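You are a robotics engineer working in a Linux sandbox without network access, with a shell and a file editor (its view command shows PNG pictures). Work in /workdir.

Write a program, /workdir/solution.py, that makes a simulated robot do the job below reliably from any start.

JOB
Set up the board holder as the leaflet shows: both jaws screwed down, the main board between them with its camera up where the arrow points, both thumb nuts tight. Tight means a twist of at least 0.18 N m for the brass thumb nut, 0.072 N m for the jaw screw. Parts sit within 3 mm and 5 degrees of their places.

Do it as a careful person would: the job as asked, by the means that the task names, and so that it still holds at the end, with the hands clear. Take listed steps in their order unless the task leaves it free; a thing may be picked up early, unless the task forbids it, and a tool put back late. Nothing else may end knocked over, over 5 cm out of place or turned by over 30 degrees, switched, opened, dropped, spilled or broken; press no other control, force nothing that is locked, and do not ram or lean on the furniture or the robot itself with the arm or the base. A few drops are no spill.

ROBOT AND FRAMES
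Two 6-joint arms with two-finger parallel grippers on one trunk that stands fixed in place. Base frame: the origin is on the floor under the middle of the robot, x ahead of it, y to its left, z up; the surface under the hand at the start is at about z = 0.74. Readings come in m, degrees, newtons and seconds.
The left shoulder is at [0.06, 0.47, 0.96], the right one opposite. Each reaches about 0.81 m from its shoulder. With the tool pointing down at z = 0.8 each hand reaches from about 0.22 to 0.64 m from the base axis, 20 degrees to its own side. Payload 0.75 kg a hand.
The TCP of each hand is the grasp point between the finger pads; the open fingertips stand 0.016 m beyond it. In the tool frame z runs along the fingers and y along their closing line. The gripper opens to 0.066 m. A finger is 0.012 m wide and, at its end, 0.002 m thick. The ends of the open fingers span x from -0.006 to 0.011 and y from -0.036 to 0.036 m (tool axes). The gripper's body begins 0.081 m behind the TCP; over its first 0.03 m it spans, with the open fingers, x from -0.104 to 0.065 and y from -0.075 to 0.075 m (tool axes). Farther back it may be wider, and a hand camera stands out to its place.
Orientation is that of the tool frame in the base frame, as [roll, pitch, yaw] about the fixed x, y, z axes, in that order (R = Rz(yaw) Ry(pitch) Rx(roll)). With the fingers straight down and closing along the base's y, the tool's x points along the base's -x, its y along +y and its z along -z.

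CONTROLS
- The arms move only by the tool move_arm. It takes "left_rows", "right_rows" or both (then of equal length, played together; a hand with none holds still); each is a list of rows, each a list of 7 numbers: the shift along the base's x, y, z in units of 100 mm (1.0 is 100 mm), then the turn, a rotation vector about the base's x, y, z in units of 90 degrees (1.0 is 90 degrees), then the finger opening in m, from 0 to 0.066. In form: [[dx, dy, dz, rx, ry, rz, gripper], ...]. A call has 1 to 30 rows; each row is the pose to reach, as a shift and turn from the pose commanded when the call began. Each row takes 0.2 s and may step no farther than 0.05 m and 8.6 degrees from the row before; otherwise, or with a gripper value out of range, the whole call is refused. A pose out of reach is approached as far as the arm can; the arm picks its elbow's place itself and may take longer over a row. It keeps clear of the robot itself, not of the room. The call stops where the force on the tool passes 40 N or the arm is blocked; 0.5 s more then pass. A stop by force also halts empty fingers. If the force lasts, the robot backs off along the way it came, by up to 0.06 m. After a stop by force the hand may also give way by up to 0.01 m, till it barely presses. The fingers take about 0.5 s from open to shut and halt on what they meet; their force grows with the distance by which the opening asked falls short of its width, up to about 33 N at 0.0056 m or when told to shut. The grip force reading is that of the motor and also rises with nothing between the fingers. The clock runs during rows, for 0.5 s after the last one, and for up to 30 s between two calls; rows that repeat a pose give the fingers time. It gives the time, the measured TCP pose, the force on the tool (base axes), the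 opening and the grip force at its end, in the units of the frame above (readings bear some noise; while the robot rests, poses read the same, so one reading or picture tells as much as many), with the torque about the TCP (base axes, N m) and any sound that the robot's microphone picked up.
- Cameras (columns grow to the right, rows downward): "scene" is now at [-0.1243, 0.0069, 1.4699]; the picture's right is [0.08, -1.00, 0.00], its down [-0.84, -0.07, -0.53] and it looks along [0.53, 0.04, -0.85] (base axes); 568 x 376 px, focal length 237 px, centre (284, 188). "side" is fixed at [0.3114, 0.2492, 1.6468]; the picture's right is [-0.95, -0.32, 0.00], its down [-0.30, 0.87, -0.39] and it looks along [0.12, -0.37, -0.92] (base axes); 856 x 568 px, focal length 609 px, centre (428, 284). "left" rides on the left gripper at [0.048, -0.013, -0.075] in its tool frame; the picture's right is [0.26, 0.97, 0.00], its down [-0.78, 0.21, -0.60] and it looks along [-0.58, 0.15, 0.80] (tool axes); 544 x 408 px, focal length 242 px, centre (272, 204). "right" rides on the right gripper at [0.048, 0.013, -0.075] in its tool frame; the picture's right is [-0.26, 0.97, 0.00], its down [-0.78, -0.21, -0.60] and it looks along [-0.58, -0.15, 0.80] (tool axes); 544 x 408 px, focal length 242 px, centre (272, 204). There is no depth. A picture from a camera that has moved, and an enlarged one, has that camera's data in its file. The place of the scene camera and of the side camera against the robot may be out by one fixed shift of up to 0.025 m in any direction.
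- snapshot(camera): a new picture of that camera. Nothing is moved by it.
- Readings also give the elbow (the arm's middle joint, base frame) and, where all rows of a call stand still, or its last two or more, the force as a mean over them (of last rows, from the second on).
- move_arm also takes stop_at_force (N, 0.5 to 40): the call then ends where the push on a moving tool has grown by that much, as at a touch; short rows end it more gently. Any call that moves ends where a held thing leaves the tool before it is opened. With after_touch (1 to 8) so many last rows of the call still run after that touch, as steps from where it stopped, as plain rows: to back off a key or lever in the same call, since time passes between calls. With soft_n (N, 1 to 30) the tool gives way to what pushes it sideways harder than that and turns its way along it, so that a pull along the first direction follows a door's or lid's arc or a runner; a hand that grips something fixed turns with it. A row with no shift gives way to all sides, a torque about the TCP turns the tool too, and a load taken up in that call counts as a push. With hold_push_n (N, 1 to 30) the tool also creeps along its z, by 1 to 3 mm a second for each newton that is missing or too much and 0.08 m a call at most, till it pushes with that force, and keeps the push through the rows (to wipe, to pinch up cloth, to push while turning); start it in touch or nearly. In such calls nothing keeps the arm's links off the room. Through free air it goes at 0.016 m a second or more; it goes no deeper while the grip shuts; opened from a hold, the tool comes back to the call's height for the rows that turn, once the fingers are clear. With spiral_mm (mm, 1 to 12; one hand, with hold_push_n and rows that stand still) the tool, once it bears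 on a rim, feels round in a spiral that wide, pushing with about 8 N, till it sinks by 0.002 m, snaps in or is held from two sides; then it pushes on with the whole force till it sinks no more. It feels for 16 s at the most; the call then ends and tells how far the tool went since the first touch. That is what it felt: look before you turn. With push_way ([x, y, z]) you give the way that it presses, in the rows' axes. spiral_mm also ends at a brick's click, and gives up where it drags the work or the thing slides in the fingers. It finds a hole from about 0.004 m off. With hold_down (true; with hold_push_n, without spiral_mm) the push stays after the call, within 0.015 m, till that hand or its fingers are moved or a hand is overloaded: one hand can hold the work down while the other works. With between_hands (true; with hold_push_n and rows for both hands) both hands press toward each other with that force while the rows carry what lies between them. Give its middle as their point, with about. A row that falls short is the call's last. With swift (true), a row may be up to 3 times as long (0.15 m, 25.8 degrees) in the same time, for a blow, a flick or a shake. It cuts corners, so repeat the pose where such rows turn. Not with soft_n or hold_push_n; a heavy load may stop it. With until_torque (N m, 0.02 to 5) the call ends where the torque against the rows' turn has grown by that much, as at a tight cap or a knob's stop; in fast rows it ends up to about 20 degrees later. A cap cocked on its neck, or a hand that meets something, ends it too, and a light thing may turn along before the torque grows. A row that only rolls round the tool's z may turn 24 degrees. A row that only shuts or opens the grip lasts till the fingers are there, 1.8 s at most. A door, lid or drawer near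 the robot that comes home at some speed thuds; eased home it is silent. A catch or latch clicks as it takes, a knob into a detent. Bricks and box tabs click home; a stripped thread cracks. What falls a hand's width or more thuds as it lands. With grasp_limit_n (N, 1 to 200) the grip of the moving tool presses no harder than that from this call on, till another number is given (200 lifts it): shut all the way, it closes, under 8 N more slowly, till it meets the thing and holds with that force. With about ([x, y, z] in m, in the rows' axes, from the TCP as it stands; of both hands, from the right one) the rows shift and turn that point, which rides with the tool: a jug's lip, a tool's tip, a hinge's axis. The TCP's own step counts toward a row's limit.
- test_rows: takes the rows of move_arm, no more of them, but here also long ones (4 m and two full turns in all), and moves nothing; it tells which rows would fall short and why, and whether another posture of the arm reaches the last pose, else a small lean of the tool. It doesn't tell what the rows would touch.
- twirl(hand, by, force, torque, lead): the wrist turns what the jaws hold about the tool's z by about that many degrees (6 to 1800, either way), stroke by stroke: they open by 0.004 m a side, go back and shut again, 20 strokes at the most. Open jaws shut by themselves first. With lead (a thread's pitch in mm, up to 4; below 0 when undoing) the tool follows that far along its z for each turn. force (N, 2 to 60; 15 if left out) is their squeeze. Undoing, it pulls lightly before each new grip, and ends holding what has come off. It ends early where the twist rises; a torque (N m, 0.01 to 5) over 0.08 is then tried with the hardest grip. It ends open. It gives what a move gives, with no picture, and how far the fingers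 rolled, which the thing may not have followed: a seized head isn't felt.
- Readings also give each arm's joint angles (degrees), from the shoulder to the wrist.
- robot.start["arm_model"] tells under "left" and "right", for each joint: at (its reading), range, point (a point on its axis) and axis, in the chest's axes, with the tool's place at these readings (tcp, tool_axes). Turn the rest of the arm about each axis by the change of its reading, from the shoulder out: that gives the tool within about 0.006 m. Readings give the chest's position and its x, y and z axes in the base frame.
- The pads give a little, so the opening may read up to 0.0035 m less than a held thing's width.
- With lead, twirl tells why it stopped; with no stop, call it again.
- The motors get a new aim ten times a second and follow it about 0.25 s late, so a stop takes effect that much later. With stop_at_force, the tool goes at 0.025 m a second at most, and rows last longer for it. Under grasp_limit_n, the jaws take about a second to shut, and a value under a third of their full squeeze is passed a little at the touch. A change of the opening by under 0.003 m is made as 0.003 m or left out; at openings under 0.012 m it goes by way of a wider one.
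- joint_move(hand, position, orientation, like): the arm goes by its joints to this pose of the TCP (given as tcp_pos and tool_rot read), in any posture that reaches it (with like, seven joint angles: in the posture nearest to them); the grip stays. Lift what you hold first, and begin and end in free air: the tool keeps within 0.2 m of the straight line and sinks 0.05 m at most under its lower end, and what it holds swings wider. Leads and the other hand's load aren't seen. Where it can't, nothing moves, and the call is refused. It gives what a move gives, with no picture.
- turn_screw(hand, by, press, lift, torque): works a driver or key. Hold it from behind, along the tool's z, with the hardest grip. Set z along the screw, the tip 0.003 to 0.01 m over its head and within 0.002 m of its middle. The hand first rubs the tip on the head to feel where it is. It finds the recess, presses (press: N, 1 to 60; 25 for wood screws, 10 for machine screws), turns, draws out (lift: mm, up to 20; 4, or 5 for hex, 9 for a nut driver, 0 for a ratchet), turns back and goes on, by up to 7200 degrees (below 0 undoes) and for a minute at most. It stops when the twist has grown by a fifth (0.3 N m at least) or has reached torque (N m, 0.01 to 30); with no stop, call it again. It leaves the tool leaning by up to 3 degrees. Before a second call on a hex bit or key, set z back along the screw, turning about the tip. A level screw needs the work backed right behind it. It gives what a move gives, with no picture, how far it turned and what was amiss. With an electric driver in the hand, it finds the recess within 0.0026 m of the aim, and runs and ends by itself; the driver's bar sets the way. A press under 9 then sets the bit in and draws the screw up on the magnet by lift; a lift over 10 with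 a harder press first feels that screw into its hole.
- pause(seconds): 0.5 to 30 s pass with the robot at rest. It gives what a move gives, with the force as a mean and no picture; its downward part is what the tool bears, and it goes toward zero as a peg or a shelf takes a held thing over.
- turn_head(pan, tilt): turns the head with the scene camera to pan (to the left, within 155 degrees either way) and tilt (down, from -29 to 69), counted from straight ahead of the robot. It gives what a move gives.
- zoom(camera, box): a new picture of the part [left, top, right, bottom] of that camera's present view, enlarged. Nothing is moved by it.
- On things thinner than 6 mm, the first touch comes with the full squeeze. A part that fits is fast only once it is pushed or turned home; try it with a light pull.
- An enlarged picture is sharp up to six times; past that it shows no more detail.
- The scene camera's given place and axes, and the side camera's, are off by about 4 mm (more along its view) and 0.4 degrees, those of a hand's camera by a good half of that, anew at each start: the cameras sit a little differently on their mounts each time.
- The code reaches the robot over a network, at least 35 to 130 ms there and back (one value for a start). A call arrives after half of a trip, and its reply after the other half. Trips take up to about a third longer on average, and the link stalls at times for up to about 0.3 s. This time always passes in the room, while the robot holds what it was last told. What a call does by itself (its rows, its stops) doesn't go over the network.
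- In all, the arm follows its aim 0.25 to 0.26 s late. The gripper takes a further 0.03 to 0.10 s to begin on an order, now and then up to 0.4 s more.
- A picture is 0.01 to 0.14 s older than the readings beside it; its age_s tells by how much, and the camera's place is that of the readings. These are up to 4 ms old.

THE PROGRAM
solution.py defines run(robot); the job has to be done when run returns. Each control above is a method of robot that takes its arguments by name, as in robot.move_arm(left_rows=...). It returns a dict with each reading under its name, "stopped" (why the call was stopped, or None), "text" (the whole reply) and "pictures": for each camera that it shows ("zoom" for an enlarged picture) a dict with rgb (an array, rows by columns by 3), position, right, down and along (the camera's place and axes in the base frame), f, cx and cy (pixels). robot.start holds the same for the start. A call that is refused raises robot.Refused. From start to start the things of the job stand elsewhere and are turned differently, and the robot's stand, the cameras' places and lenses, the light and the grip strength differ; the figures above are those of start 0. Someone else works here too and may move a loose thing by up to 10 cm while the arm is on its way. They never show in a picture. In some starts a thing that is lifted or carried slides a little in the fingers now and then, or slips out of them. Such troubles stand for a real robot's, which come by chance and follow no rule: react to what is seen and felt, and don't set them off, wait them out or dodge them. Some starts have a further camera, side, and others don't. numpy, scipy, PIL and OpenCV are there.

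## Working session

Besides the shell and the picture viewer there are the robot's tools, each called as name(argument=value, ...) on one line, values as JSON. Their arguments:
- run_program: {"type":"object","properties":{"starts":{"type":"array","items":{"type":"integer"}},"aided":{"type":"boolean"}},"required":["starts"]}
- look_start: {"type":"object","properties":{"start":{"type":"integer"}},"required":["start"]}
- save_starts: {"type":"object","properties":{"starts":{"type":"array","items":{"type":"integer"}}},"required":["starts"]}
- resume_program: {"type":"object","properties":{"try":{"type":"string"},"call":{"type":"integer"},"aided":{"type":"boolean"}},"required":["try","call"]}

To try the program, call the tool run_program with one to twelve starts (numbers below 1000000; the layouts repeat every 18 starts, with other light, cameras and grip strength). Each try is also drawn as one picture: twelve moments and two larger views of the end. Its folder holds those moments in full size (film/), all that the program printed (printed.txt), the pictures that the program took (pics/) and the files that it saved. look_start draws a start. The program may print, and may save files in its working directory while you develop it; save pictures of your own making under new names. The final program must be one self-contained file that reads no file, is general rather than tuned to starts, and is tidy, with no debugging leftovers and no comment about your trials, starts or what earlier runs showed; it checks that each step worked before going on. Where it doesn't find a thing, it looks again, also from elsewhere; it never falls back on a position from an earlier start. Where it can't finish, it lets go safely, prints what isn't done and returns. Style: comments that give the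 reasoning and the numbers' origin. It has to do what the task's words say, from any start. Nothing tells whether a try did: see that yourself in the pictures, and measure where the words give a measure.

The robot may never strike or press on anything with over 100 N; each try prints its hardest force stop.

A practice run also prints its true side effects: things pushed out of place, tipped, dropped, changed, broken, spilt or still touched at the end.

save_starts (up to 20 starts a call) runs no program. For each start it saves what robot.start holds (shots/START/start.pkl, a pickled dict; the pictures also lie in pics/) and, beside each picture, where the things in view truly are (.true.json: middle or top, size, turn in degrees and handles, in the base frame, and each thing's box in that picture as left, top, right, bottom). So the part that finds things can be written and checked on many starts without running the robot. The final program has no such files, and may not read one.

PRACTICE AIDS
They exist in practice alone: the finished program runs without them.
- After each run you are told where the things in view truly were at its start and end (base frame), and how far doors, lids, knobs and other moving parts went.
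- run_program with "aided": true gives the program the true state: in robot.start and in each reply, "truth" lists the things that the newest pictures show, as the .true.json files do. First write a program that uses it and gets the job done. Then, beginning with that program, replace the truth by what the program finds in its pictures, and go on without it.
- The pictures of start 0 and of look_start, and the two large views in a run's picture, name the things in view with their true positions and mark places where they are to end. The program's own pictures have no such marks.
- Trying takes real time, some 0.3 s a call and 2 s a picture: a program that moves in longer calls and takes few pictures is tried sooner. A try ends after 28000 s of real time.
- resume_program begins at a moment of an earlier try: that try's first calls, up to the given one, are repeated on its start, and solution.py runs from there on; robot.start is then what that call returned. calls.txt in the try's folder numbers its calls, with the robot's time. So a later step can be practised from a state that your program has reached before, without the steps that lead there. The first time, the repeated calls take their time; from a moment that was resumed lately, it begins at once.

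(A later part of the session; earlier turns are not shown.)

```bash
cd /workdir && cat src/g_plan.py
```

```text
# ----------------------------------------------------------------------------------------------
# Planning: which arm takes a part how, so that both ends of its way are in reach and clear
# ----------------------------------------------------------------------------------------------

CARRY = 60.0   # parts travel this high: just over the studs, so that one that slips out falls little
HEADINGS = rad(np.arange(-180, 180, 15))
LEANS = rad([0, 10, 20, 28, 35, 41, 47, -15, -28, -36, -43])


def lifted(T, mm):
    return shift(z=mm) @ T


def lowest(solids, T):
    return min(carry(T, solid.points)[:, 2].min() for solid in solids)


def pinch_pose(x, y, low, high, heading, lean):
    """The tool pose with the fingers' lowest corner at the height low, and with the middle of what
    they cover from there up to high at x, y."""
    R = posture(0, lean)
    root, tip = finger_corners(1, 0, -10), finger_corners(1, 0, TIP[2])
    path = np.array([root[0], tip[0], tip[1], root[1]]) @ R.T
    edge = np.vstack([np.linspace(a, b, 50) for a, b in zip(path, path[1:])])
    bottom = edge[:, 2].min()
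    covered = edge[edge[:, 2] < bottom + 0.7 * (high - low), 0]
    return flat(x, y, low, heading) @ frame(R, (-(covered.min() + covered.max()) / 2, 0, -bottom))


class Grasp:
    """The tool's pose on a part, the part's width there, the opening to come in with, and a cost."""

    def __init__(self, pose, width, opening, cost=0.0):
        self.pose, self.width, self.opening, self.cost = pose, width, opening, cost


@functools.lru_cache(None)
def grasps(shape):
    quarters = [(k * np.pi / 2, k % 2) for k in range(4)]
    if shape is JAW:
        # By its upper half, to stay over the rails. Reach is gained by taking it off its middle, and
        # askew by less than the pads' friction angle.
        ways = [(0, 0, 0)] + [(lean, back, 0) for lean in LEANS[1:] for back in (0, 10, 20)]
        ways += [(lean, 16, skew) for lean in LEANS if abs(lean) > 0.4 for skew in rad([-11, 11])]
        return [Grasp(flat(0, 0, 0, heading) @ pinch_pose(-back * np.sign(lean), 0, 6, JAW_HIGH, skew, lean),
                      60 - 2 * odd + bool(skew), OPEN, (back / 20) ** 2 - 0.3 * odd + (4 - 2 * odd) * bool(skew))
                for heading, odd in quarters for lean, back, skew in ways]
    if shape is BOARD:   # by its camera block, since the sheet is too thin to pinch off the mat
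        return [Grasp(pinch_pose(30, 0, 1, 4.2, heading, lean), 16, 26 - 2 * odd, 0.8 * odd + (lean / 0.6) ** 2)
                for heading, odd in quarters for lean in LEANS]
    if shape is NUT:
        return [Grasp(pinch_pose(0, 0, 5, NUT_HIGH, 0, lean), 2 * NUT_R, 40) for lean in LEANS]
    steep = rad([52, 65, 80, 95, 110, 125])   # for a screw that lies
    return [Grasp(frame(posture(0, lean), UP * (SHANK + 1.5)) @ shift(*UP * depth - TIP), 2 * HEAD_R, 19)
            for leans, depth in ((LEANS, 4), (steep, 2.5), (-steep, 2.5)) for lean in leans]


def aliases(shape, pose):
    """The poses that a round part might as well be said to have."""
    if shape not in (NUT, SCREW):
        return [pose]
    if tilt_of(pose) < 0.5:
        return [flat(*pose[:3, 3], heading) for heading in HEADINGS]
    axis = pose[:3, 2]
    level = unit(np.cross(UP, axis))
    return [frame(np.c_[np.cross(k * level, axis), k * level, axis], pose[:3, 3]) for k in (1, -1)]


class Seat:
    """Where a part is to go. Its point meets the mouth of the seat so far (entry) over its final
    pose. The mouth belongs to the guide; a seat on the mat has none. A screw is let go well inside
    its hole and slides down the rest (slack) by itself."""

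    def __init__(self, shape, pose, guide=None, entry=0.0, point=(0, 0, 0), cost=0.0):
        self.pose, self.guide, self.entry, self.point, self.cost = pose, guide, entry, np.array(point, float), cost
        self.slack = 6.0 if shape is SCREW and guide else 0.0
        self.poses = aliases(shape, lifted(pose, self.slack))


class Planner(Surveyor):
    def room(self, T, opening, but=None):
        """How near the fingers, and how near the rest of the gripper, come to anything."""
        solids = gripper(round(opening))
        fingers, body = solids[0:3:2], solids[1:4:2] + solids[4:]
        tips = lowest(fingers, T)
        near, far = 6.0 if tips > TABLE - 0.5 else 0.0, min(20.0, lowest(body, T) - TABLE)
        for thing in self.things:
            if thing is not but and far > 0:
                beside = [s for s in thing.shape.solids if carry(thing.pose, s.points)[:, 2].max() > tips + 0.5]
                near = clearance(fingers, T, beside, thing.pose, near)
                far = clearance(body, T, thing.shape.solids, thing.pose, far)
        return near, far

    def effort(self, arm, T, opening, thing, quick=False):
        """What it costs to work at T: strain, lean, a grazing view of the fingertips, little room."""
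        cost = arm.strain(arm.outline(T))
        if cost < np.inf:
            sight = deg(np.arcsin(unit(carry(T, arm.eye[:3, 3]) - carry(T, TIP))[2]))
            cost += (0.2 * arm.strain(arm.outline(lifted(T, CARRY))) + (1 + T[2, 2]) * 4 + short(sight, 40, 16)
                     + short(90 - sight, 22 * (thing.shape is SCREW), 5))
        if cost < np.inf and not quick:
            near, far = self.room(T, opening, thing)
            near = 6.0 if thing.shape is BOARD else near   # these fingers stay within its outline
            cost += np.inf if near < 0.7 or far < 3 else short(near, 5, 2) + short(far, 16, 5)
        return cost

    def cheapest(self, arm, grasp, thing, poses, extras=0.0, quick=False):
        """The least cost of having a part at one of these poses in this grasp, and which pose that is."""
        extras, best = np.broadcast_to(extras, len(poses)), (np.inf, 0)
        rough = extras + [self.effort(arm, pose @ grasp.pose, grasp.opening, thing, True) for pose in poses]
        for k in np.argsort(rough):
            if rough[k] >= best[0]:
                break
            cost = rough[k] if quick else extras[k] + self.effort(arm, poses[k] @ grasp.pose, grasp.opening, thing)
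            best = min(best, (cost, k))
        return best

    def options(self, thing, poses, quick=False):
        """That for each arm and grasp."""
        return {(arm, grasp): self.cheapest(arm, grasp, thing, poses, quick=quick)
                for arm in self.arms for grasp in grasps(thing.shape)}

    @staticmethod
    def pair(take, put):
        """The cheapest arm and grasp for a way from one table of options to another."""
        arm, grasp = min(take, key=lambda key: take[key][0] + put[key][0] + key[1].cost)
        return take[arm, grasp][0] + put[arm, grasp][0] + grasp.cost, arm, grasp, take[arm, grasp][1]

    def way_in(self, arm, seat, among=None):
        """The best way to seat the part as it sits in the fingers: its cost, the seat's pose that it
        goes by, and the part's. That may tilt a little, since the part can swing between the pads
        and rights itself once it is let go; on the mat a screw may even be left to topple."""
        thing, ways = arm.held, []
        step = rad((2.0, 4.0, 7.0, 30.0)[2 * (seat.guide is None) + (thing.shape is SCREW)])
        for pose in among or seat.poses:
            for k in range(-3, 4):
                tilted = swung(pose, (pose @ inv(arm.hold))[:3, 1] * k * step, carry(pose, seat.point))
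                rise = 0.0 if seat.guide else TABLE - lowest(thing.shape.solids, tilted)
                ways.append((2.0 * k * k, pose, lifted(tilted, rise)))
        extras, poses, tilted = zip(*ways)
        cost, k = self.cheapest(arm, Grasp(inv(arm.hold), arm.width, arm.opening), thing, tilted, extras)
        return cost, poses[k], lifted(tilted[k], -seat.slack)

    def spots(self, thing):
        """Free places on the mat, the roomiest first."""
        mat, found = cv2.erode(self.chart.mat, disc(50)), []
        solids = [(s, inv(other.pose)) for other in self.things if other is not thing for s in other.shape.solids]
        for xy in corners(np.arange(250, 620, 20), np.arange(-260, 261, 20), (TABLE + 2,)):
            free = min(s.distance(carry(back, xy)) for s, back in solids) - thing.shape.solids[0].radius
            if mat[Chart.cells(xy[:2])] and free > 10:
                found.append((-min(free, 40), norm(xy[:2] - (380, 0)), xy[:2]))
        spots = []
        for _, _, xy in sorted(found, key=lambda entry: entry[:2]):
            if all(norm(xy - other) > 55 for other in spots):
                spots.append(xy)
        return spots[:12]

    def halts(self, thing):
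        """Seats at which a part may be put down to be taken anew, by the other hand if need be."""
        shape, yaws = thing.shape, (0,) if thing.shape is NUT else HEADINGS[::2]
        seats = [Seat(shape, lying(x, y, yaw) if shape is SCREW else flat(x, y, TABLE, yaw), cost=3 + 2 * (shape is SCREW))
                 for x, y in self.spots(thing) for yaw in yaws]
        for jaw in self.fitted if shape is SCREW else ():
            if jaw.shape is JAW and not self.screw_in(jaw, thing):
                seats.append(self.hole(jaw, 3))
        return seats

    def screw_in(self, jaw, but=None):
        mouth = carry(jaw.pose, (HOLE_X - JAW_X, 0, JAW_HIGH))
        return any(thing.shape is SCREW and thing is not but and norm(thing.middle - mouth) < 12 for thing in self.things)

    def hole(self, jaw, cost=0.0):
        """A screw slides down its hole till its tip is 0.8 into the plate."""
        x = np.sign((inv(self.holder.pose) @ jaw.pose)[0, 3]) * HOLE_X
        return Seat(SCREW, self.holder.pose @ shift(x, 0, PLATE - 0.8), jaw, JAW_HIGH + 0.8, cost=cost)

    def plan(self, things, seat):
        """The part to take and the first leg of its way to the seat: arm, grasp, alias and seat."""
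        ways = []
        for thing in things:
            take, put = self.options(thing, aliases(thing.shape, thing.pose)), self.options(thing, seat.poses)
            cost, *leg = self.pair(take, put)
            ways.append((cost, thing, *leg, seat, take, put))
        for _, thing, *_, take, put in list(ways) if min(way[0] for way in ways) > 7 else ():
            def through(halt, quick):
                there = self.options(thing, halt.poses, quick)
                cost, *leg = self.pair(take, there)
                return cost + halt.cost + self.pair(there, put)[0], thing, *leg, halt
            halts = sorted(self.halts(thing), key=lambda halt: through(halt, True)[0])
            ways += [through(halt, False) for halt in halts[:8]]
        best = min(ways, key=lambda way: way[0])
        if best[0] == np.inf:
            raise Trouble("no hand can take it there")
        self.note("plan", best[0], best[2].side, best[3].width, best[5] is seat)
        return best[1:6]

    def sweep(self, thing, low, high, opening):
        """The arm, lean and falling headings for turning a part: half a turn if the arm allows it.
        A leaning hand has to swing round the part, which makes for shorter strokes."""
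        ways, headings = [], rad(np.arange(350, -190, -10))
        for arm in self.arms:
            for lean in LEANS:
                poses = [pinch_pose(*thing.pose[:2, 3], low, high, heading, lean) for heading in headings[:36]]
                costs = np.array([self.effort(arm, T, opening, thing) for T in poses] * 2)
                rolls = np.array([arm.outline(T)[5] if cost < np.inf else 0 for T, cost in zip(poses, costs)] * 2)
                for first in range(36):
                    for last in range(first + 3, first + 19):
                        run = slice(first, last + 1)
                        if np.abs(np.diff(rolls[run])).max() < 1:
                            cost = (costs[run].mean() + costs[run].max()) / 2 + 30 / (last - first)
                            ways.append((cost, arm, lean, headings[first], headings[last]))
        best = min(ways, key=lambda way: way[0])
        if best[0] == np.inf:
            raise Trouble("no hand can turn it")
        self.note("sweep", best[0], best[1].side, deg(best[2:]))
        return best[1:]

    def route(self, arm, T):
        """Joint angles from here to T, with the shoulder raised on the way as far as is needed."""
        def room(q):
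            hand = arm.truly(q)[0]
            loads = [(gripper(round(arm.grip if arm.held is None else arm.width)), hand)]
            loads += [(arm.held.shape.solids, hand @ arm.hold)] if arm.held else []
            return min([lowest(solids, pose) - TABLE for solids, pose in loads]
                       + [clearance(solids, pose, thing.shape.solids, thing.pose)
                          for solids, pose in loads for thing in self.things if thing is not arm.held])

        start, end = arm.q, arm.joints(T)
        need = min(13.0, room(start) - 3, room(end) - 3)
        along = np.linspace(0, 1, int(np.max(deg(np.abs(end - start)) / (4, 4, 4, 7, 7, 7))) + 3)[1:]
        along = (along + (1 - np.cos(np.pi * along)) / 2) / 2   # gently off and gently to rest
        for lift in rad([0, 4, 8, 14, 22, 32]):
            path = start + np.outer(along, end - start)
            path[:, 1] -= lift * np.sin(np.pi * along) ** 2 / np.maximum(np.sin(np.pi * along), 1e-9) ** 1.3
            if all(room(q) >= need for q in path):
                return list(path)
        raise Trouble("the %s arm finds no free way" % arm.side)

    def note(self, *words, **more):
        pass
```

```bash
cd /workdir && cat src/h_hands.py
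```

```text
# ----------------------------------------------------------------------------------------------
# Handling: taking a part, setting it into its seat, and turning it
# ----------------------------------------------------------------------------------------------

LEVEL = (0.006, 0.006)   # radians by which a part that stands flat may seem to tilt


class Hands(Planner):
    def check(self, arm, reply=None):
        if arm.held and arm.width < arm.gripped - 4:
            arm.held = None
            raise Trouble("it slipped out of the fingers")
        if reply and reply["stopped"]:
            raise Trouble("the %s arm was stopped: %s" % (arm.side, reply["stopped"]))

    def rise(self, arm):
        """Straight up to the carrying height, or by the shoulder alone at the end of the reach."""
        low = min([lowest(gripper(round(arm.width)), arm.pose)]
                  + [lowest(thing.shape.solids, thing.pose) for thing in [arm.held] if thing])
        lack = TABLE + CARRY - low
        if lack > 8 and arm.outline(lifted(arm.pose, lack)) is not None:
            self.check(arm, arm.go(lifted(arm.pose, lack / 4), lifted(arm.pose, lack)))
        elif lack > 8:
            self.check(arm, arm.drive([arm.q - np.eye(6)[1] * lack / 700 * k for k in (0.3, 1)]))

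    def travel(self, arm, T, grip=None):
        """Over to T, coming down on it from the carrying height."""
        for other in self.arms:
            if other is not arm:
                self.park(other)
        self.rise(arm)
        low = min([lowest(gripper(round(arm.width)), T)]
                  + [lowest(thing.shape.solids, T @ arm.hold) for thing in [arm.held] if thing])
        over = lifted(T, max(0.0, TABLE + CARRY - low))
        over = over if arm.outline(over) is not None else lifted(T, max(0.0, TABLE + STUD_TOP + 5 - low))
        arm.parked = False
        self.check(arm, arm.drive(self.route(arm, over) + [arm.joints(P) for P in between(over, T, 20)], grip))

    def park(self, arm):
        """Beside the mat, out of the head's view and of the other arm's way."""
        if not arm.parked:
            self.rise(arm)
            self.check(arm, arm.drive(self.route(arm, frame(posture(0, 0), (300, arm.sign * 400, 980)))))
            arm.parked = True

    def find_fingers(self, arm, view, reach):
        """The fingers' outline tells where the hand's camera truly sits against them."""
        view.blockers, tool = [], inv(arm.eye)
        seen = fit(view, fingers_shape(arm.width), tool, reach, (tool, spread(2.5, rad(0.3))))
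        self.note("eye", seen.share, gap(inv(seen.pose), arm.eye)[:3])
        if seen.share > 0.85:
            arm.eye = inv(seen.pose)

    def outlooks(self, arm, point, distance, swings):
        """Poses from which the hand's camera sees a point, one for each swing round it that is in reach."""
        bearing, probe, found = np.arctan2(*(point - arm.shoulder)[1::-1]), Thing(HOLDER, None), []
        for swing in swings:
            # The fingers hide the middle of the picture, so the point is put a little under it.
            axes = [posture(bearing + swing, lean) for lean in rad([10, 20, 30, 40])]
            poses = [frame(R, point - R @ (arm.eye[:3, 3] + distance * unit([-0.42, arm.sign * 0.08, 0.9]))) for R in axes]
            costs = [self.effort(arm, T, OPEN, probe) + 99 * (self.room(shift(25) @ T, OPEN)[1] < 19) for T in poses]
            found += [poses[np.argmin(costs)]] * bool(min(costs) < 20)
        return found

    def calibrate(self, arm):
        """Looks at the holder from three sides, from so far off that no error can bring a knock."""
        good = 0
        for T in self.outlooks(arm, carry(self.holder.pose, UP * PLATE), 220, rad([0, 35, -35, 70, -70])):
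            if good < 3:
                self.travel(arm, T, OPEN)
                good += self.register(self.picture(arm), 15 if good else 60)
        if not good:
            raise Trouble("the %s hand's camera doesn't make out the holder" % arm.side)
        arm.calibrated = True

    def spot(self, arm, thing, mm):
        """Finds a loose part in the hand's picture, within so many mm of where it should be."""
        mounted = thing.base in [self.holder, *self.fitted]
        base = thing if mounted else thing.base or thing   # a screw in its block is found by the block
        if mounted:
            self.register(self.picture(arm))
            mm = 1.0 if thing.base in self.fitted else mm
        view = self.picture(arm, thing.middle, 2 * base.shape.solids[0].radius + 4 * mm + 20)
        tilt = (0.06, 0.06) if base.shape is BOARD or mounted else LEVEL
        seen = self.match(view, base, (mm, mm, mm if mounted else min(mm, 1.5)), (*tilt, mm / 60), 4 * mm * (mm > 3))
        self.note("spot", seen.share, gap(seen.place, base.pose), view=view, things=[(base, seen.place)])
        if seen.good:
            thing.pose, base.pose = seen.place @ inv(base.pose) @ thing.pose, seen.place
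        if not seen.good or base is not thing and self.match(view, thing, 0.4, (0.03, 0.03, 0.001)).share < 0.5:
            thing.base = None
            raise Trouble("it isn't where it was")

    def inspect(self, arm, view):
        """Finds how the part sits in the fingers. It can slide and swing between the pads only."""
        thing, pads = arm.held, arm.pose @ shift(*TIP - UP * 2)
        loose = (1.5, 0.4, 1.5), (0.02, 0.06, 0.03), pads
        seen = self.match(view, thing, *loose[:2], axes=pads)
        if seen.share < 0.8:
            slides = [frame(exp([0, swing, 0]), (x, 0, z)) for swing in rad(np.arange(-36, 37, 9))
                      for x, z in ((0, 0), (4, 0), (-4, 0), (0, 4))]
            seen = self.recognise(view, thing, [pads @ slide @ inv(pads) @ thing.pose for slide in slides], *loose)
        self.note("held", seen.share, seen.count, gap(seen.place, thing.pose), view=view, things=[(thing, seen.place)])
        if seen.good:
            arm.hold = inv(arm.pose) @ seen.place
            arm.update()
        return seen.good

    def close_up(self, arm):
        return self.picture(arm, arm.held.middle, 3 * arm.held.shape.solids[0].radius + 20)

    def home_in(self, arm, T, slack, tries=6):
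        """Creeps till the fingertips are within the slack of T: across, along the closing line, up."""
        closing = unit(T[:3, 1] * (1, 1, 0))
        axes = np.array([np.cross(closing, UP), closing, UP])
        unheeded = 0.0   # the way down that was asked for in vain
        for _ in range(tries):
            miss = axes @ (carry(arm.pose, TIP) - carry(T, TIP))
            if (np.abs(miss) < slack).all():
                break
            before = carry(arm.pose, TIP)[2]
            self.check(arm, arm.creep(T, TIP))
            unheeded = unheeded + miss[2] if abs(carry(arm.pose, TIP)[2] - before) < 0.3 else 0.0
            if unheeded > 8:
                raise Trouble("something is under the fingers")

    def lower(self, arm, point, goal, depth, slack, expected=1.0):
        """Feels down with a point of the tool, which is to meet the goal within the slack, till it
        is so deep under it (True) or is held up (False). Each step that it doesn't follow adds
        about 1.4 N. Higher than a touch is expected, the shoulder's play is the likelier cause."""
        def off():
            return carry(arm.pose, point) - goal

        idle = astray = 0
        while off()[2] > -depth:
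            high = off()[2]
            miss = off()[:2] - arm.levers(point)[1] * max(high, 0)
            wait = norm(miss) > slack + 0.3 * max(0, high - 1.5) and high > -1.2
            if idle > (2 if high < expected else 6) or wait and astray > 3 and high < expected:
                return False
            wait &= astray <= 3
            aside = -0.6 * miss / max(1.0, norm(miss) / (1.5 if high < expected else 5)) * (norm(miss) > 0.7 * slack)
            self.check(arm, arm.step(point, -1.3 * (not wait), aside))
            self.note("  step", wait, miss, high)
            astray = astray + 1 if wait else 0
            idle = 0 if high - off()[2] > 0.4 else idle + (not wait)
        return True

    def back_off(self, arm, point, height):
        """Takes the push away and lifts a point of the tool to this height."""
        arm.ease()
        for _ in range(6):
            lack = height - carry(arm.pose, point)[2]
            if lack > 1:
                self.check(arm, arm.step(point, min(lack, 5)))

    def pick(self, arm, thing, grasp):
        def at(z):
            return lifted(thing.pose @ grasp.pose, z)

        self.travel(arm, at(45), grasp.opening)
        self.spot(arm, thing, 6)
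        self.check(arm, arm.go(at(30), at(15)))
        self.spot(arm, thing, 1.5)
        self.check(arm, arm.go(at(8)))
        side = (grasp.opening - grasp.width) / 2 - 1.5
        if thing.shape is BOARD or tilt_of(thing.pose) > 1:   # so low that the tips have to touch down
            self.lower(arm, TIP, carry(at(0), TIP), 0.8, 1.0)
        else:
            self.home_in(arm, at(4), (2.0, min(side, 2.0), 3.0), 3)
            self.home_in(arm, at(0), (1.3, 1.5, 1.3))
        miss = inv(arm.pose) @ at(0)
        arm.pinch(0)
        self.note("grip", gap(miss, np.eye(4)), arm.width, arm.squeeze)
        if not -4 < arm.width - grasp.width < 2.5:
            arm.pinch(grasp.opening)
            raise Trouble("the fingers didn't get hold of it")
        # Closing centres the part between the pads and squares it up to them.
        arm.held, arm.gripped, arm.opening, thing.base = thing, arm.width, grasp.opening, None
        arm.hold = shift(*(carry(miss, TIP) - TIP) * (1, 0, 1)) @ inv(grasp.pose)
        arm.update()
        self.check(arm, arm.go(*(lifted(arm.pose, z) for z in (3, 7, 12, 18, 25, 34))))
        if not self.inspect(arm, self.close_up(arm)):
            self.rise(arm)   # against another background
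            if not self.inspect(arm, self.close_up(arm)):
                raise Trouble("it doesn't sit in the fingers as it should")

    def let_go(self, arm):
        arm.ease()
        arm.pinch(arm.opening)
        arm.held = None
        arm.go(lifted(arm.pose, 6), lifted(arm.pose, 25))

    def put(self, arm, seat):
        """Sets the held part into its seat; it stays in the fingers. The joints jitter by about
        1 mm, more than the holes' clearance, so the part is touched down and slid till it drops in."""
        thing = arm.held
        _, chosen, pose = self.way_in(arm, seat)
        mouth = carry(pose, seat.point) + UP * seat.entry

        def at(*heights):
            cost, _, pose = self.way_in(arm, seat, [chosen])
            if cost == np.inf:
                raise Trouble("it can't be set down as it sits in the fingers")
            return [shift(*(mouth - carry(pose, seat.point) + UP * z)) @ pose @ inv(arm.hold) for z in heights]

        def off():
            return carry(thing.pose, seat.point) - mouth

        def height():
            return off()[2]

        def look(anew=False):
            if anew or thing.shape is not SCREW:
                self.register(self.picture(arm))
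            view = self.picture(arm, mouth + UP * 9, 70) if thing.shape is SCREW else self.close_up(arm)
            self.inspect(arm, view)
            if seat.guide.shape is JAW:   # the hole is the jaw's, and the jaw can shift on its stud
                seen = self.match(view, seat.guide, 0.7, (*LEVEL, 0.02))
                self.note("guide", seen.share, gap(seen.place, seat.guide.pose))
                mouth[:] = carry(seen.place if seen.good else seat.guide.pose, (HOLE_X - JAW_X, 0, JAW_HIGH))

        def point():
            return carry(arm.hold, seat.point)

        self.travel(arm, *at(20))
        if seat.guide is None:
            self.check(arm, arm.go(*at(12, 6)))
            self.lower(arm, point(), mouth, 8, 5, 2.5)
            return
        look(True)
        self.check(arm, arm.go(*at(14, 9)))
        caught = min(2.8, seat.entry - 1.5)   # deeper than any chamfer or error of sight
        slack = 0.6 if thing.shape is SCREW else 0.9
        for attempt in range(12):
            look(attempt % 3 == 0)
            if norm(gap(*at(0), arm.pose)[3:]) > rad(3):   # it has swung between the pads
                self.check(arm, arm.go(*at(14, 12, 9)))
                look(True)
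            # Where the first tries miss, the sight may be out: the later ones spiral round the mouth.
            around = exp(UP * 2.4 * attempt)[0] * slack * np.sqrt(max(0, attempt - 2))
            self.lower(arm, point(), mouth + around, caught, slack)
            self.note("stop", off())
            look()
            self.note("caught?", off())
            if height() < -1:
                self.lower(arm, point(), mouth + around, caught, slack)
            if height() < -caught:
                mouth += around
                break
            self.back_off(arm, point(), mouth[2] + 6)
        else:
            raise Trouble("it doesn't go in")
        # Down the stud or the hole, centred anew wherever it sticks.
        for attempt in range(3):
            if height() > 10 - seat.entry + seat.slack or attempt:
                arm.ease()
                self.check(arm, arm.go(*at(*np.arange(height() - 1, 6 - seat.entry, -5),
                                           min(height() - 0.5, seat.slack + 4 - seat.entry))))
            self.lower(arm, point(), mouth, seat.entry - seat.slack + 2.5 * (not seat.slack), 1.0, 2 - seat.entry)
            self.note("down", off(), seat.entry)
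            if height() < seat.slack + 2 - seat.entry:
                break

    def gauge(self, arm, thing, pose, mm, turn, anew=True):
        """Looks at a part on the holder that should be at about this pose."""
        if anew:
            self.register(self.picture(arm))
        view = self.picture(arm, carry(pose, thing.shape.solids[0].middle), 3 * thing.shape.solids[0].radius + 20)
        seen = self.recognise(view, thing, [lifted(pose, z) for z in (0, -1.5, 1.5, 3, 5, 8)], mm, turn)
        self.note("gauge", seen.share, gap(seen.place, pose), view=view, things=[(thing, seen.place)])
        return seen

    def ready(self, arm):
        if not arm.calibrated:
            self.calibrate(arm)


class Turning:
    """Runs a screw or a thumb nut down its thread by strokes of the fingers, and tightens it."""

    def __init__(self, hands, thing):
        self.hands, self.thing, self.nut = hands, thing, thing.shape is NUT
        # M6 and M5. The twists asked of the wrist lie over the task's, since it reads them roughly.
        self.pitch, self.torque, self.width, self.opening = (
            (1.0, 0.23, 2 * NUT_R, 39) if self.nut else (0.8, 0.08, 2 * HEAD_R, 21))
        self.home, self.axis = TABLE + DECK + (1 if self.nut else -SHANK), shift(*thing.pose[:2, 3])
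        self.arm, self.lean, self.first, self.last = hands.sweep(thing, *self.span(self.home), self.opening)

    @property
    def left(self):
        """How far it still has to go down."""
        return self.thing.pose[2, 3] - self.home

    def span(self, z):
        """From the fingertips' height up to the top of what they hold, for the part at z."""
        if self.nut:
            return z + 6, z + NUT_HIGH
        return max(z + SHANK - 2.5, TABLE + DECK + 0.2), z + SHANK + HEAD

    def at(self, heading, z=0.0):
        return shift(z=z) @ self.axis @ pinch_pose(0, 0, *self.span(self.thing.pose[2, 3]), heading, self.lean)

    def measure(self, anew=True):
        seen = self.hands.gauge(self.arm, self.thing, self.thing.pose, (0.25, 0.25, 1.0), (0.01, 0.01, 0.001), anew)
        if seen.good:
            self.thing.pose = lifted(self.axis, max(self.home, seen.place[2, 3]))
        return seen

    def recess(self):
        """The look of the screw's cross, as a pattern to compare with another."""
        seen = self.measure(False)
        x, y = np.meshgrid(*[np.arange(-2.75, 2.8, 0.25)] * 2)
        P = seen.place[:3, 3] + np.stack([x, y, 0 * x + SHANK + HEAD - 0.3], -1)
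        light = np.log(seen.view.colour(seen.view.pixel(carry(inv(seen.view.camera), P))).sum(-1) + 60)
        detail = (cv2.GaussianBlur(light, (0, 0), 1.0) - cv2.GaussianBlur(light, (0, 0), 4.0))[np.hypot(x, y) < 2.3]
        return unit(detail - detail.mean()) * seen.good

    def stroke(self, first, last, careful):
        """One grip and turn. Tells how far the fingers turned with a good hold, and whether the
        twist stopped them."""
        hands, arm = self.hands, self.arm
        slack = (2.2, 2.0, 2.0) if self.nut else (0.8, 1.5, 1.5) if careful else (1.3, 1.8, 1.3)
        if not self.nut and self.left < 2.2:   # little of the head's side is left, so the tips touch down
            hands.lower(arm, TIP, carry(self.at(first), TIP), -0.6, slack[0])
        else:
            hands.home_in(arm, self.at(first), slack, 3)
        miss = carry(inv(flat(*carry(self.at(first), TIP), first)), carry(arm.pose, TIP))
        arm.pinch(0)
        before, stopped, holds, w = arm.pose, "", self.holds(), arm.width
        if holds:
            # It follows the thread, 1 mm ahead, which keeps a light push on it.
            turns = np.arange(0, first - last + 0.01, rad(5 if careful else 7.5))[1:]
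            poses = [self.at(first - turn, -1 - self.pitch * turn / 2 / np.pi) for turn in turns]
            twist = {} if careful and not self.nut else {"until_torque": self.torque}
            stopped = arm.follow(poses, pressing=True, **twist)["stopped"] or ""
            holds = self.holds()
        turned = wrap(yaw_of(before @ inv(arm.pose)) - 1.5) + 1.5
        hands.note("stroke", careful, deg(turned), miss, w, arm.width, stopped[28:50])
        self.thing.pose = lifted(self.thing.pose, -min(self.left, self.pitch * turned / 2 / np.pi))
        arm.ease()
        arm.pinch(self.opening)
        back = np.linspace(first - turned, first, int(abs(deg(turned)) / 7.5) + 2)
        hands.check(arm, arm.follow([self.at(heading, 2.0 if self.nut else 4.0) for heading in back]))
        return turned * holds, holds and "torque" in stopped

    def holds(self):
        """The pads give by 1.2 to 1.8 mm on a good hold."""
        return -2.0 < self.arm.width - self.width < 0.5

    def run_down(self):
        since, lowest_yet, idle = 0.0, self.left, 0
        for _ in range(80):
            turned, stopped = self.stroke(self.first, self.last, False)
            since += turned
            if since > rad(300) or stopped or not turned or self.left < 0.1:
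                if self.measure().good and self.left < (0.8 if stopped else 0.4):
                    return
                idle = 0 if self.left < lowest_yet - 0.3 else idle + 1
                since, lowest_yet = 0.0, min(lowest_yet, self.left) if not idle else lowest_yet
                if idle > 7:
                    break
        raise Trouble("it doesn't run down its thread")

    def make_tight(self):
        """Short, well aimed strokes. The wrist feels the nut's twist. The screw's is too small for
        that, but the pads slip on its head only at about 0.1 N m: it is tight when its cross stays
        put under full strokes, and several of them make up for a poor hold."""
        middle, half = (self.first + self.last) / 2, min(rad(20), (self.first - self.last) / 2)
        self.hands.check(self.arm, self.arm.follow(
            [self.at(heading, 4) for heading in np.linspace(self.first, middle + half, 12)]))
        firm, cross = 0, None if self.nut else self.recess()
        for _ in range(24):
            turned, stopped = self.stroke(middle + half, middle - half, True)
            if self.nut:
                firm = firm + 1 if stopped else firm * (not turned)
            else:
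                before, cross = cross, self.recess()
                firm += turned > half and before @ cross > 0.75
                self.hands.note("cross", before @ cross)
            if firm >= (2 if self.nut else 7):
                return
        raise Trouble("it can't be felt to be tight")

    def tighten(self):
        self.hands.ready(self.arm)
        self.arm.opening = self.opening
        for heading in (self.last, self.first):   # looks from both ends set the arm's model right
            self.hands.travel(self.arm, self.at(heading, 22), self.opening)
            self.measure()
        self.arm.go(self.at(self.first, 10), self.at(self.first, 4))
        self.run_down()
        self.make_tight()
        self.arm.go(lifted(self.arm.pose, 6), lifted(self.arm.pose, 22))
        if self.measure().good and self.left > 1:
            raise Trouble("it is stuck short of its seat")
```

```bash
cd /workdir && cat src/i_job.py
```

```text
# ----------------------------------------------------------------------------------------------
# The job, in the leaflet's order
# ----------------------------------------------------------------------------------------------

# Each step is a part and the end of the holder that it goes to: 1 where the arrow points, or -1.
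STEPS = [(JAW, -1), (JAW, 1), (SCREW, 1), (SCREW, -1), (BOARD, 0), (NUT, -1), (NUT, 1)]
GAZES = [(0, 52), (-14, 46), (14, 58), (0, 40)]   # the head's pan and tilt, in degrees


class Job(Hands):
    def __init__(self, robot):
        super().__init__(robot)
        self.todo = list(STEPS)

    def look_round(self, shape):
        """The loose parts of a shape. It looks with the head first, then with each hand's camera."""
        def found():
            return [thing for thing in self.loose if thing.shape is shape]

        for arm in self.arms:
            self.park(arm)
        for gaze in GAZES:
            chart = self.overview(*gaze)
            if self.holder is None and self.find_holder(chart):
                chart = self.overview(*gaze)
            if self.holder and (self.leaflet or self.find_leaflet(chart)):
                self.survey(chart)
                if self.earlier:
                    self.search(chart, shape, fallen=True)
                self.note("survey", [(thing.shape.name, thing.middle.round()) for thing in self.loose])
                if found():
                    return found()
        if not self.leaflet:
            raise Trouble("the holder and its leaflet aren't in view")
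        for arm in self.arms:
            self.ready(arm)
            for y in (200, 0, -130):
                self.scan(arm, shape, self.holder.pose[:3, 3] + (0, arm.sign * y, 0))
                if found():
                    return found()
        raise Trouble("no loose %s is in view" % shape.name)

    def scan(self, arm, shape, point):
        """Searches the mat round a point from above, where the head can't see behind the holder."""
        poses = self.outlooks(arm, point, 230, rad([0, 40, -40, 80, -80]))
        if poses:
            self.travel(arm, poses[0], OPEN)
            chart = Chart(self.picture(arm))
            for thing in self.things:
                chart.cover(thing, 1)
            for kind in (BLOCK, SCREW) if shape is SCREW else (shape,):
                self.search(chart, kind)
            if shape is not SCREW:
                self.search(chart, shape, fallen=True)

    def seat(self, shape, end):
        H = self.holder.pose
        if shape is JAW:
            return Seat(JAW, H @ flat(end * JAW_X, 0, PLATE, np.pi * (end < 0)), self.holder,
                        STUD_TOP - PLATE, (STUD_X - JAW_X, 0, 0))
        if shape is SCREW:
            return self.hole(max(self.fitted[:2], key=lambda jaw: end * (inv(H) @ jaw.pose)[0, 3]))
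        if shape is BOARD:
            return Seat(BOARD, H @ shift(z=DECK), self.holder, BRACKET)
        return Seat(NUT, H @ shift(end * STUD_X, 0, NUT_START), self.holder, STUD_TOP - NUT_START)

    def sits(self, arm, thing, seat):
        """Looks whether the part that was let go sits as it should. If it lies askew, it stays a
        loose part, to be taken again; if it isn't there, it has to be searched for."""
        shape = thing.shape
        due = flat(*seat.pose[:3, 3], yaw_of(thing.pose)) if shape in (SCREW, NUT) else seat.pose
        # Sideways and upward in mm, and tilt in degrees. A jaw on a rail tilts by 3.8 degrees and a
        # board on a bracket by 2.3; the jaw's screw hole has to lie over the plate's.
        aside, high, tilt = {JAW: (1.1, 1.6, 2.2), BOARD: (2.5, 1.2, 1.9), NUT: (1.6, 3.5, 7), SCREW: (1.8, 6, 8)}[shape]
        point = (HOLE_X - JAW_X, 0, 0) if shape is JAW else (0, 0, 0)
        for again in range(3):
            if again:   # from higher up, more of the holder shows
                self.check(arm, arm.go(lifted(arm.pose, 20)))
            seen = self.gauge(arm, thing, due, 1.5 + again, 0.04)
            if seen.good:
                thing.pose, thing.base = seen.place, seat.guide
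                off = carry(seen.place, point) - carry(due, point)
                if norm(off[:2]) < aside and off[2] < high and deg(tilt_of(seen.place)) < tilt:
                    thing.pose = flat(*seen.place[:2, 3], due[2, 3], yaw_of(seen.place)) if shape is JAW else due
                    return
        raise Trouble("it sits askew" if thing.base else "it isn't to be seen in its place")

    def leg(self, shape, seat):
        """Takes a loose part to the seat and returns it, or only to a halt if no hand reaches both."""
        things = self.look_round(shape)
        mounted = [thing for thing in things if thing.base in [self.holder, *self.fitted]]
        if mounted or shape is not SCREW:   # the one that is on the holder already, or on the seat's side
            things = [max(mounted or things, key=lambda thing: thing.pose[1, 3] * (seat.pose - self.holder.pose)[1, 3])]
        thing, arm, grasp, alias, to = self.plan(things, seat)
        while not arm.calibrated:
            self.calibrate(arm)
            thing, arm, grasp, alias, to = self.plan(things, seat)
        thing.pose, self.earlier = aliases(shape, thing.pose)[alias], self.chart
        self.pick(arm, thing, grasp)
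        self.put(arm, to)
        self.let_go(arm)
        if to.guide:
            self.sits(arm, thing, to)
        if to is seat:
            self.loose.remove(thing)
            self.fitted.append(thing)
            return thing

    def recover(self):
        """Lays down on the mat whatever a hand holds, and gets the hands clear."""
        for arm in self.arms:
            if not arm.parked:
                arm.ease()
            if arm.held:
                halts = [halt for halt in self.halts(arm.held) if not halt.guide]
                self.put(arm, min(halts, key=lambda halt: self.way_in(arm, halt)[0]))
                self.let_go(arm)
            elif arm.grip == 0:
                self.let_go(arm)
            self.rise(arm)

    def persist(self, what, step, tries):
        """Repeats a step, clearing up after each mishap, till it gives a result or keeps failing alike."""
        troubles = []
        while tries and not (len(troubles) > 3 and len(set(troubles[-4:])) == 1):
            tries -= 1
            try:
                self.recover()
                result = step()
                if result:
                    return result
            except Trouble as trouble:
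                troubles.append(str(trouble))
                print("The %s: %s." % (what, trouble))
        raise Trouble("the %s can't be done" % what)

    def tighten(self, thing):
        Turning(self, thing).tighten()
        return True

    def mount(self, shape, end):
        thing = self.persist(shape.name, lambda: self.leg(shape, self.seat(shape, end)), 12)
        if shape in (SCREW, NUT):
            self.persist(shape.name, lambda: self.tighten(thing), 3)

    def finish(self):
        try:
            while self.todo:
                self.mount(*self.todo[0])
                self.todo.pop(0)
        except Trouble as trouble:
            print("Giving up, as %s. Not done: %s." % (trouble, ", ".join(shape.name for shape, _ in self.todo)))
        for arm in self.arms:
            try:
                self.persist("clearing away", lambda: self.park(arm) or True, 3)
            except Trouble:
                print("The %s arm isn't parked." % arm.side)

    def work(self):
        for arm in self.arms:
            self.find_fingers(arm, arm.lens, (24, 12, 6, 3, 2))
        self.persist("first look", lambda: self.look_round(JAW), 2)
        self.finish()


def run(robot):
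    Job(robot).work()
```

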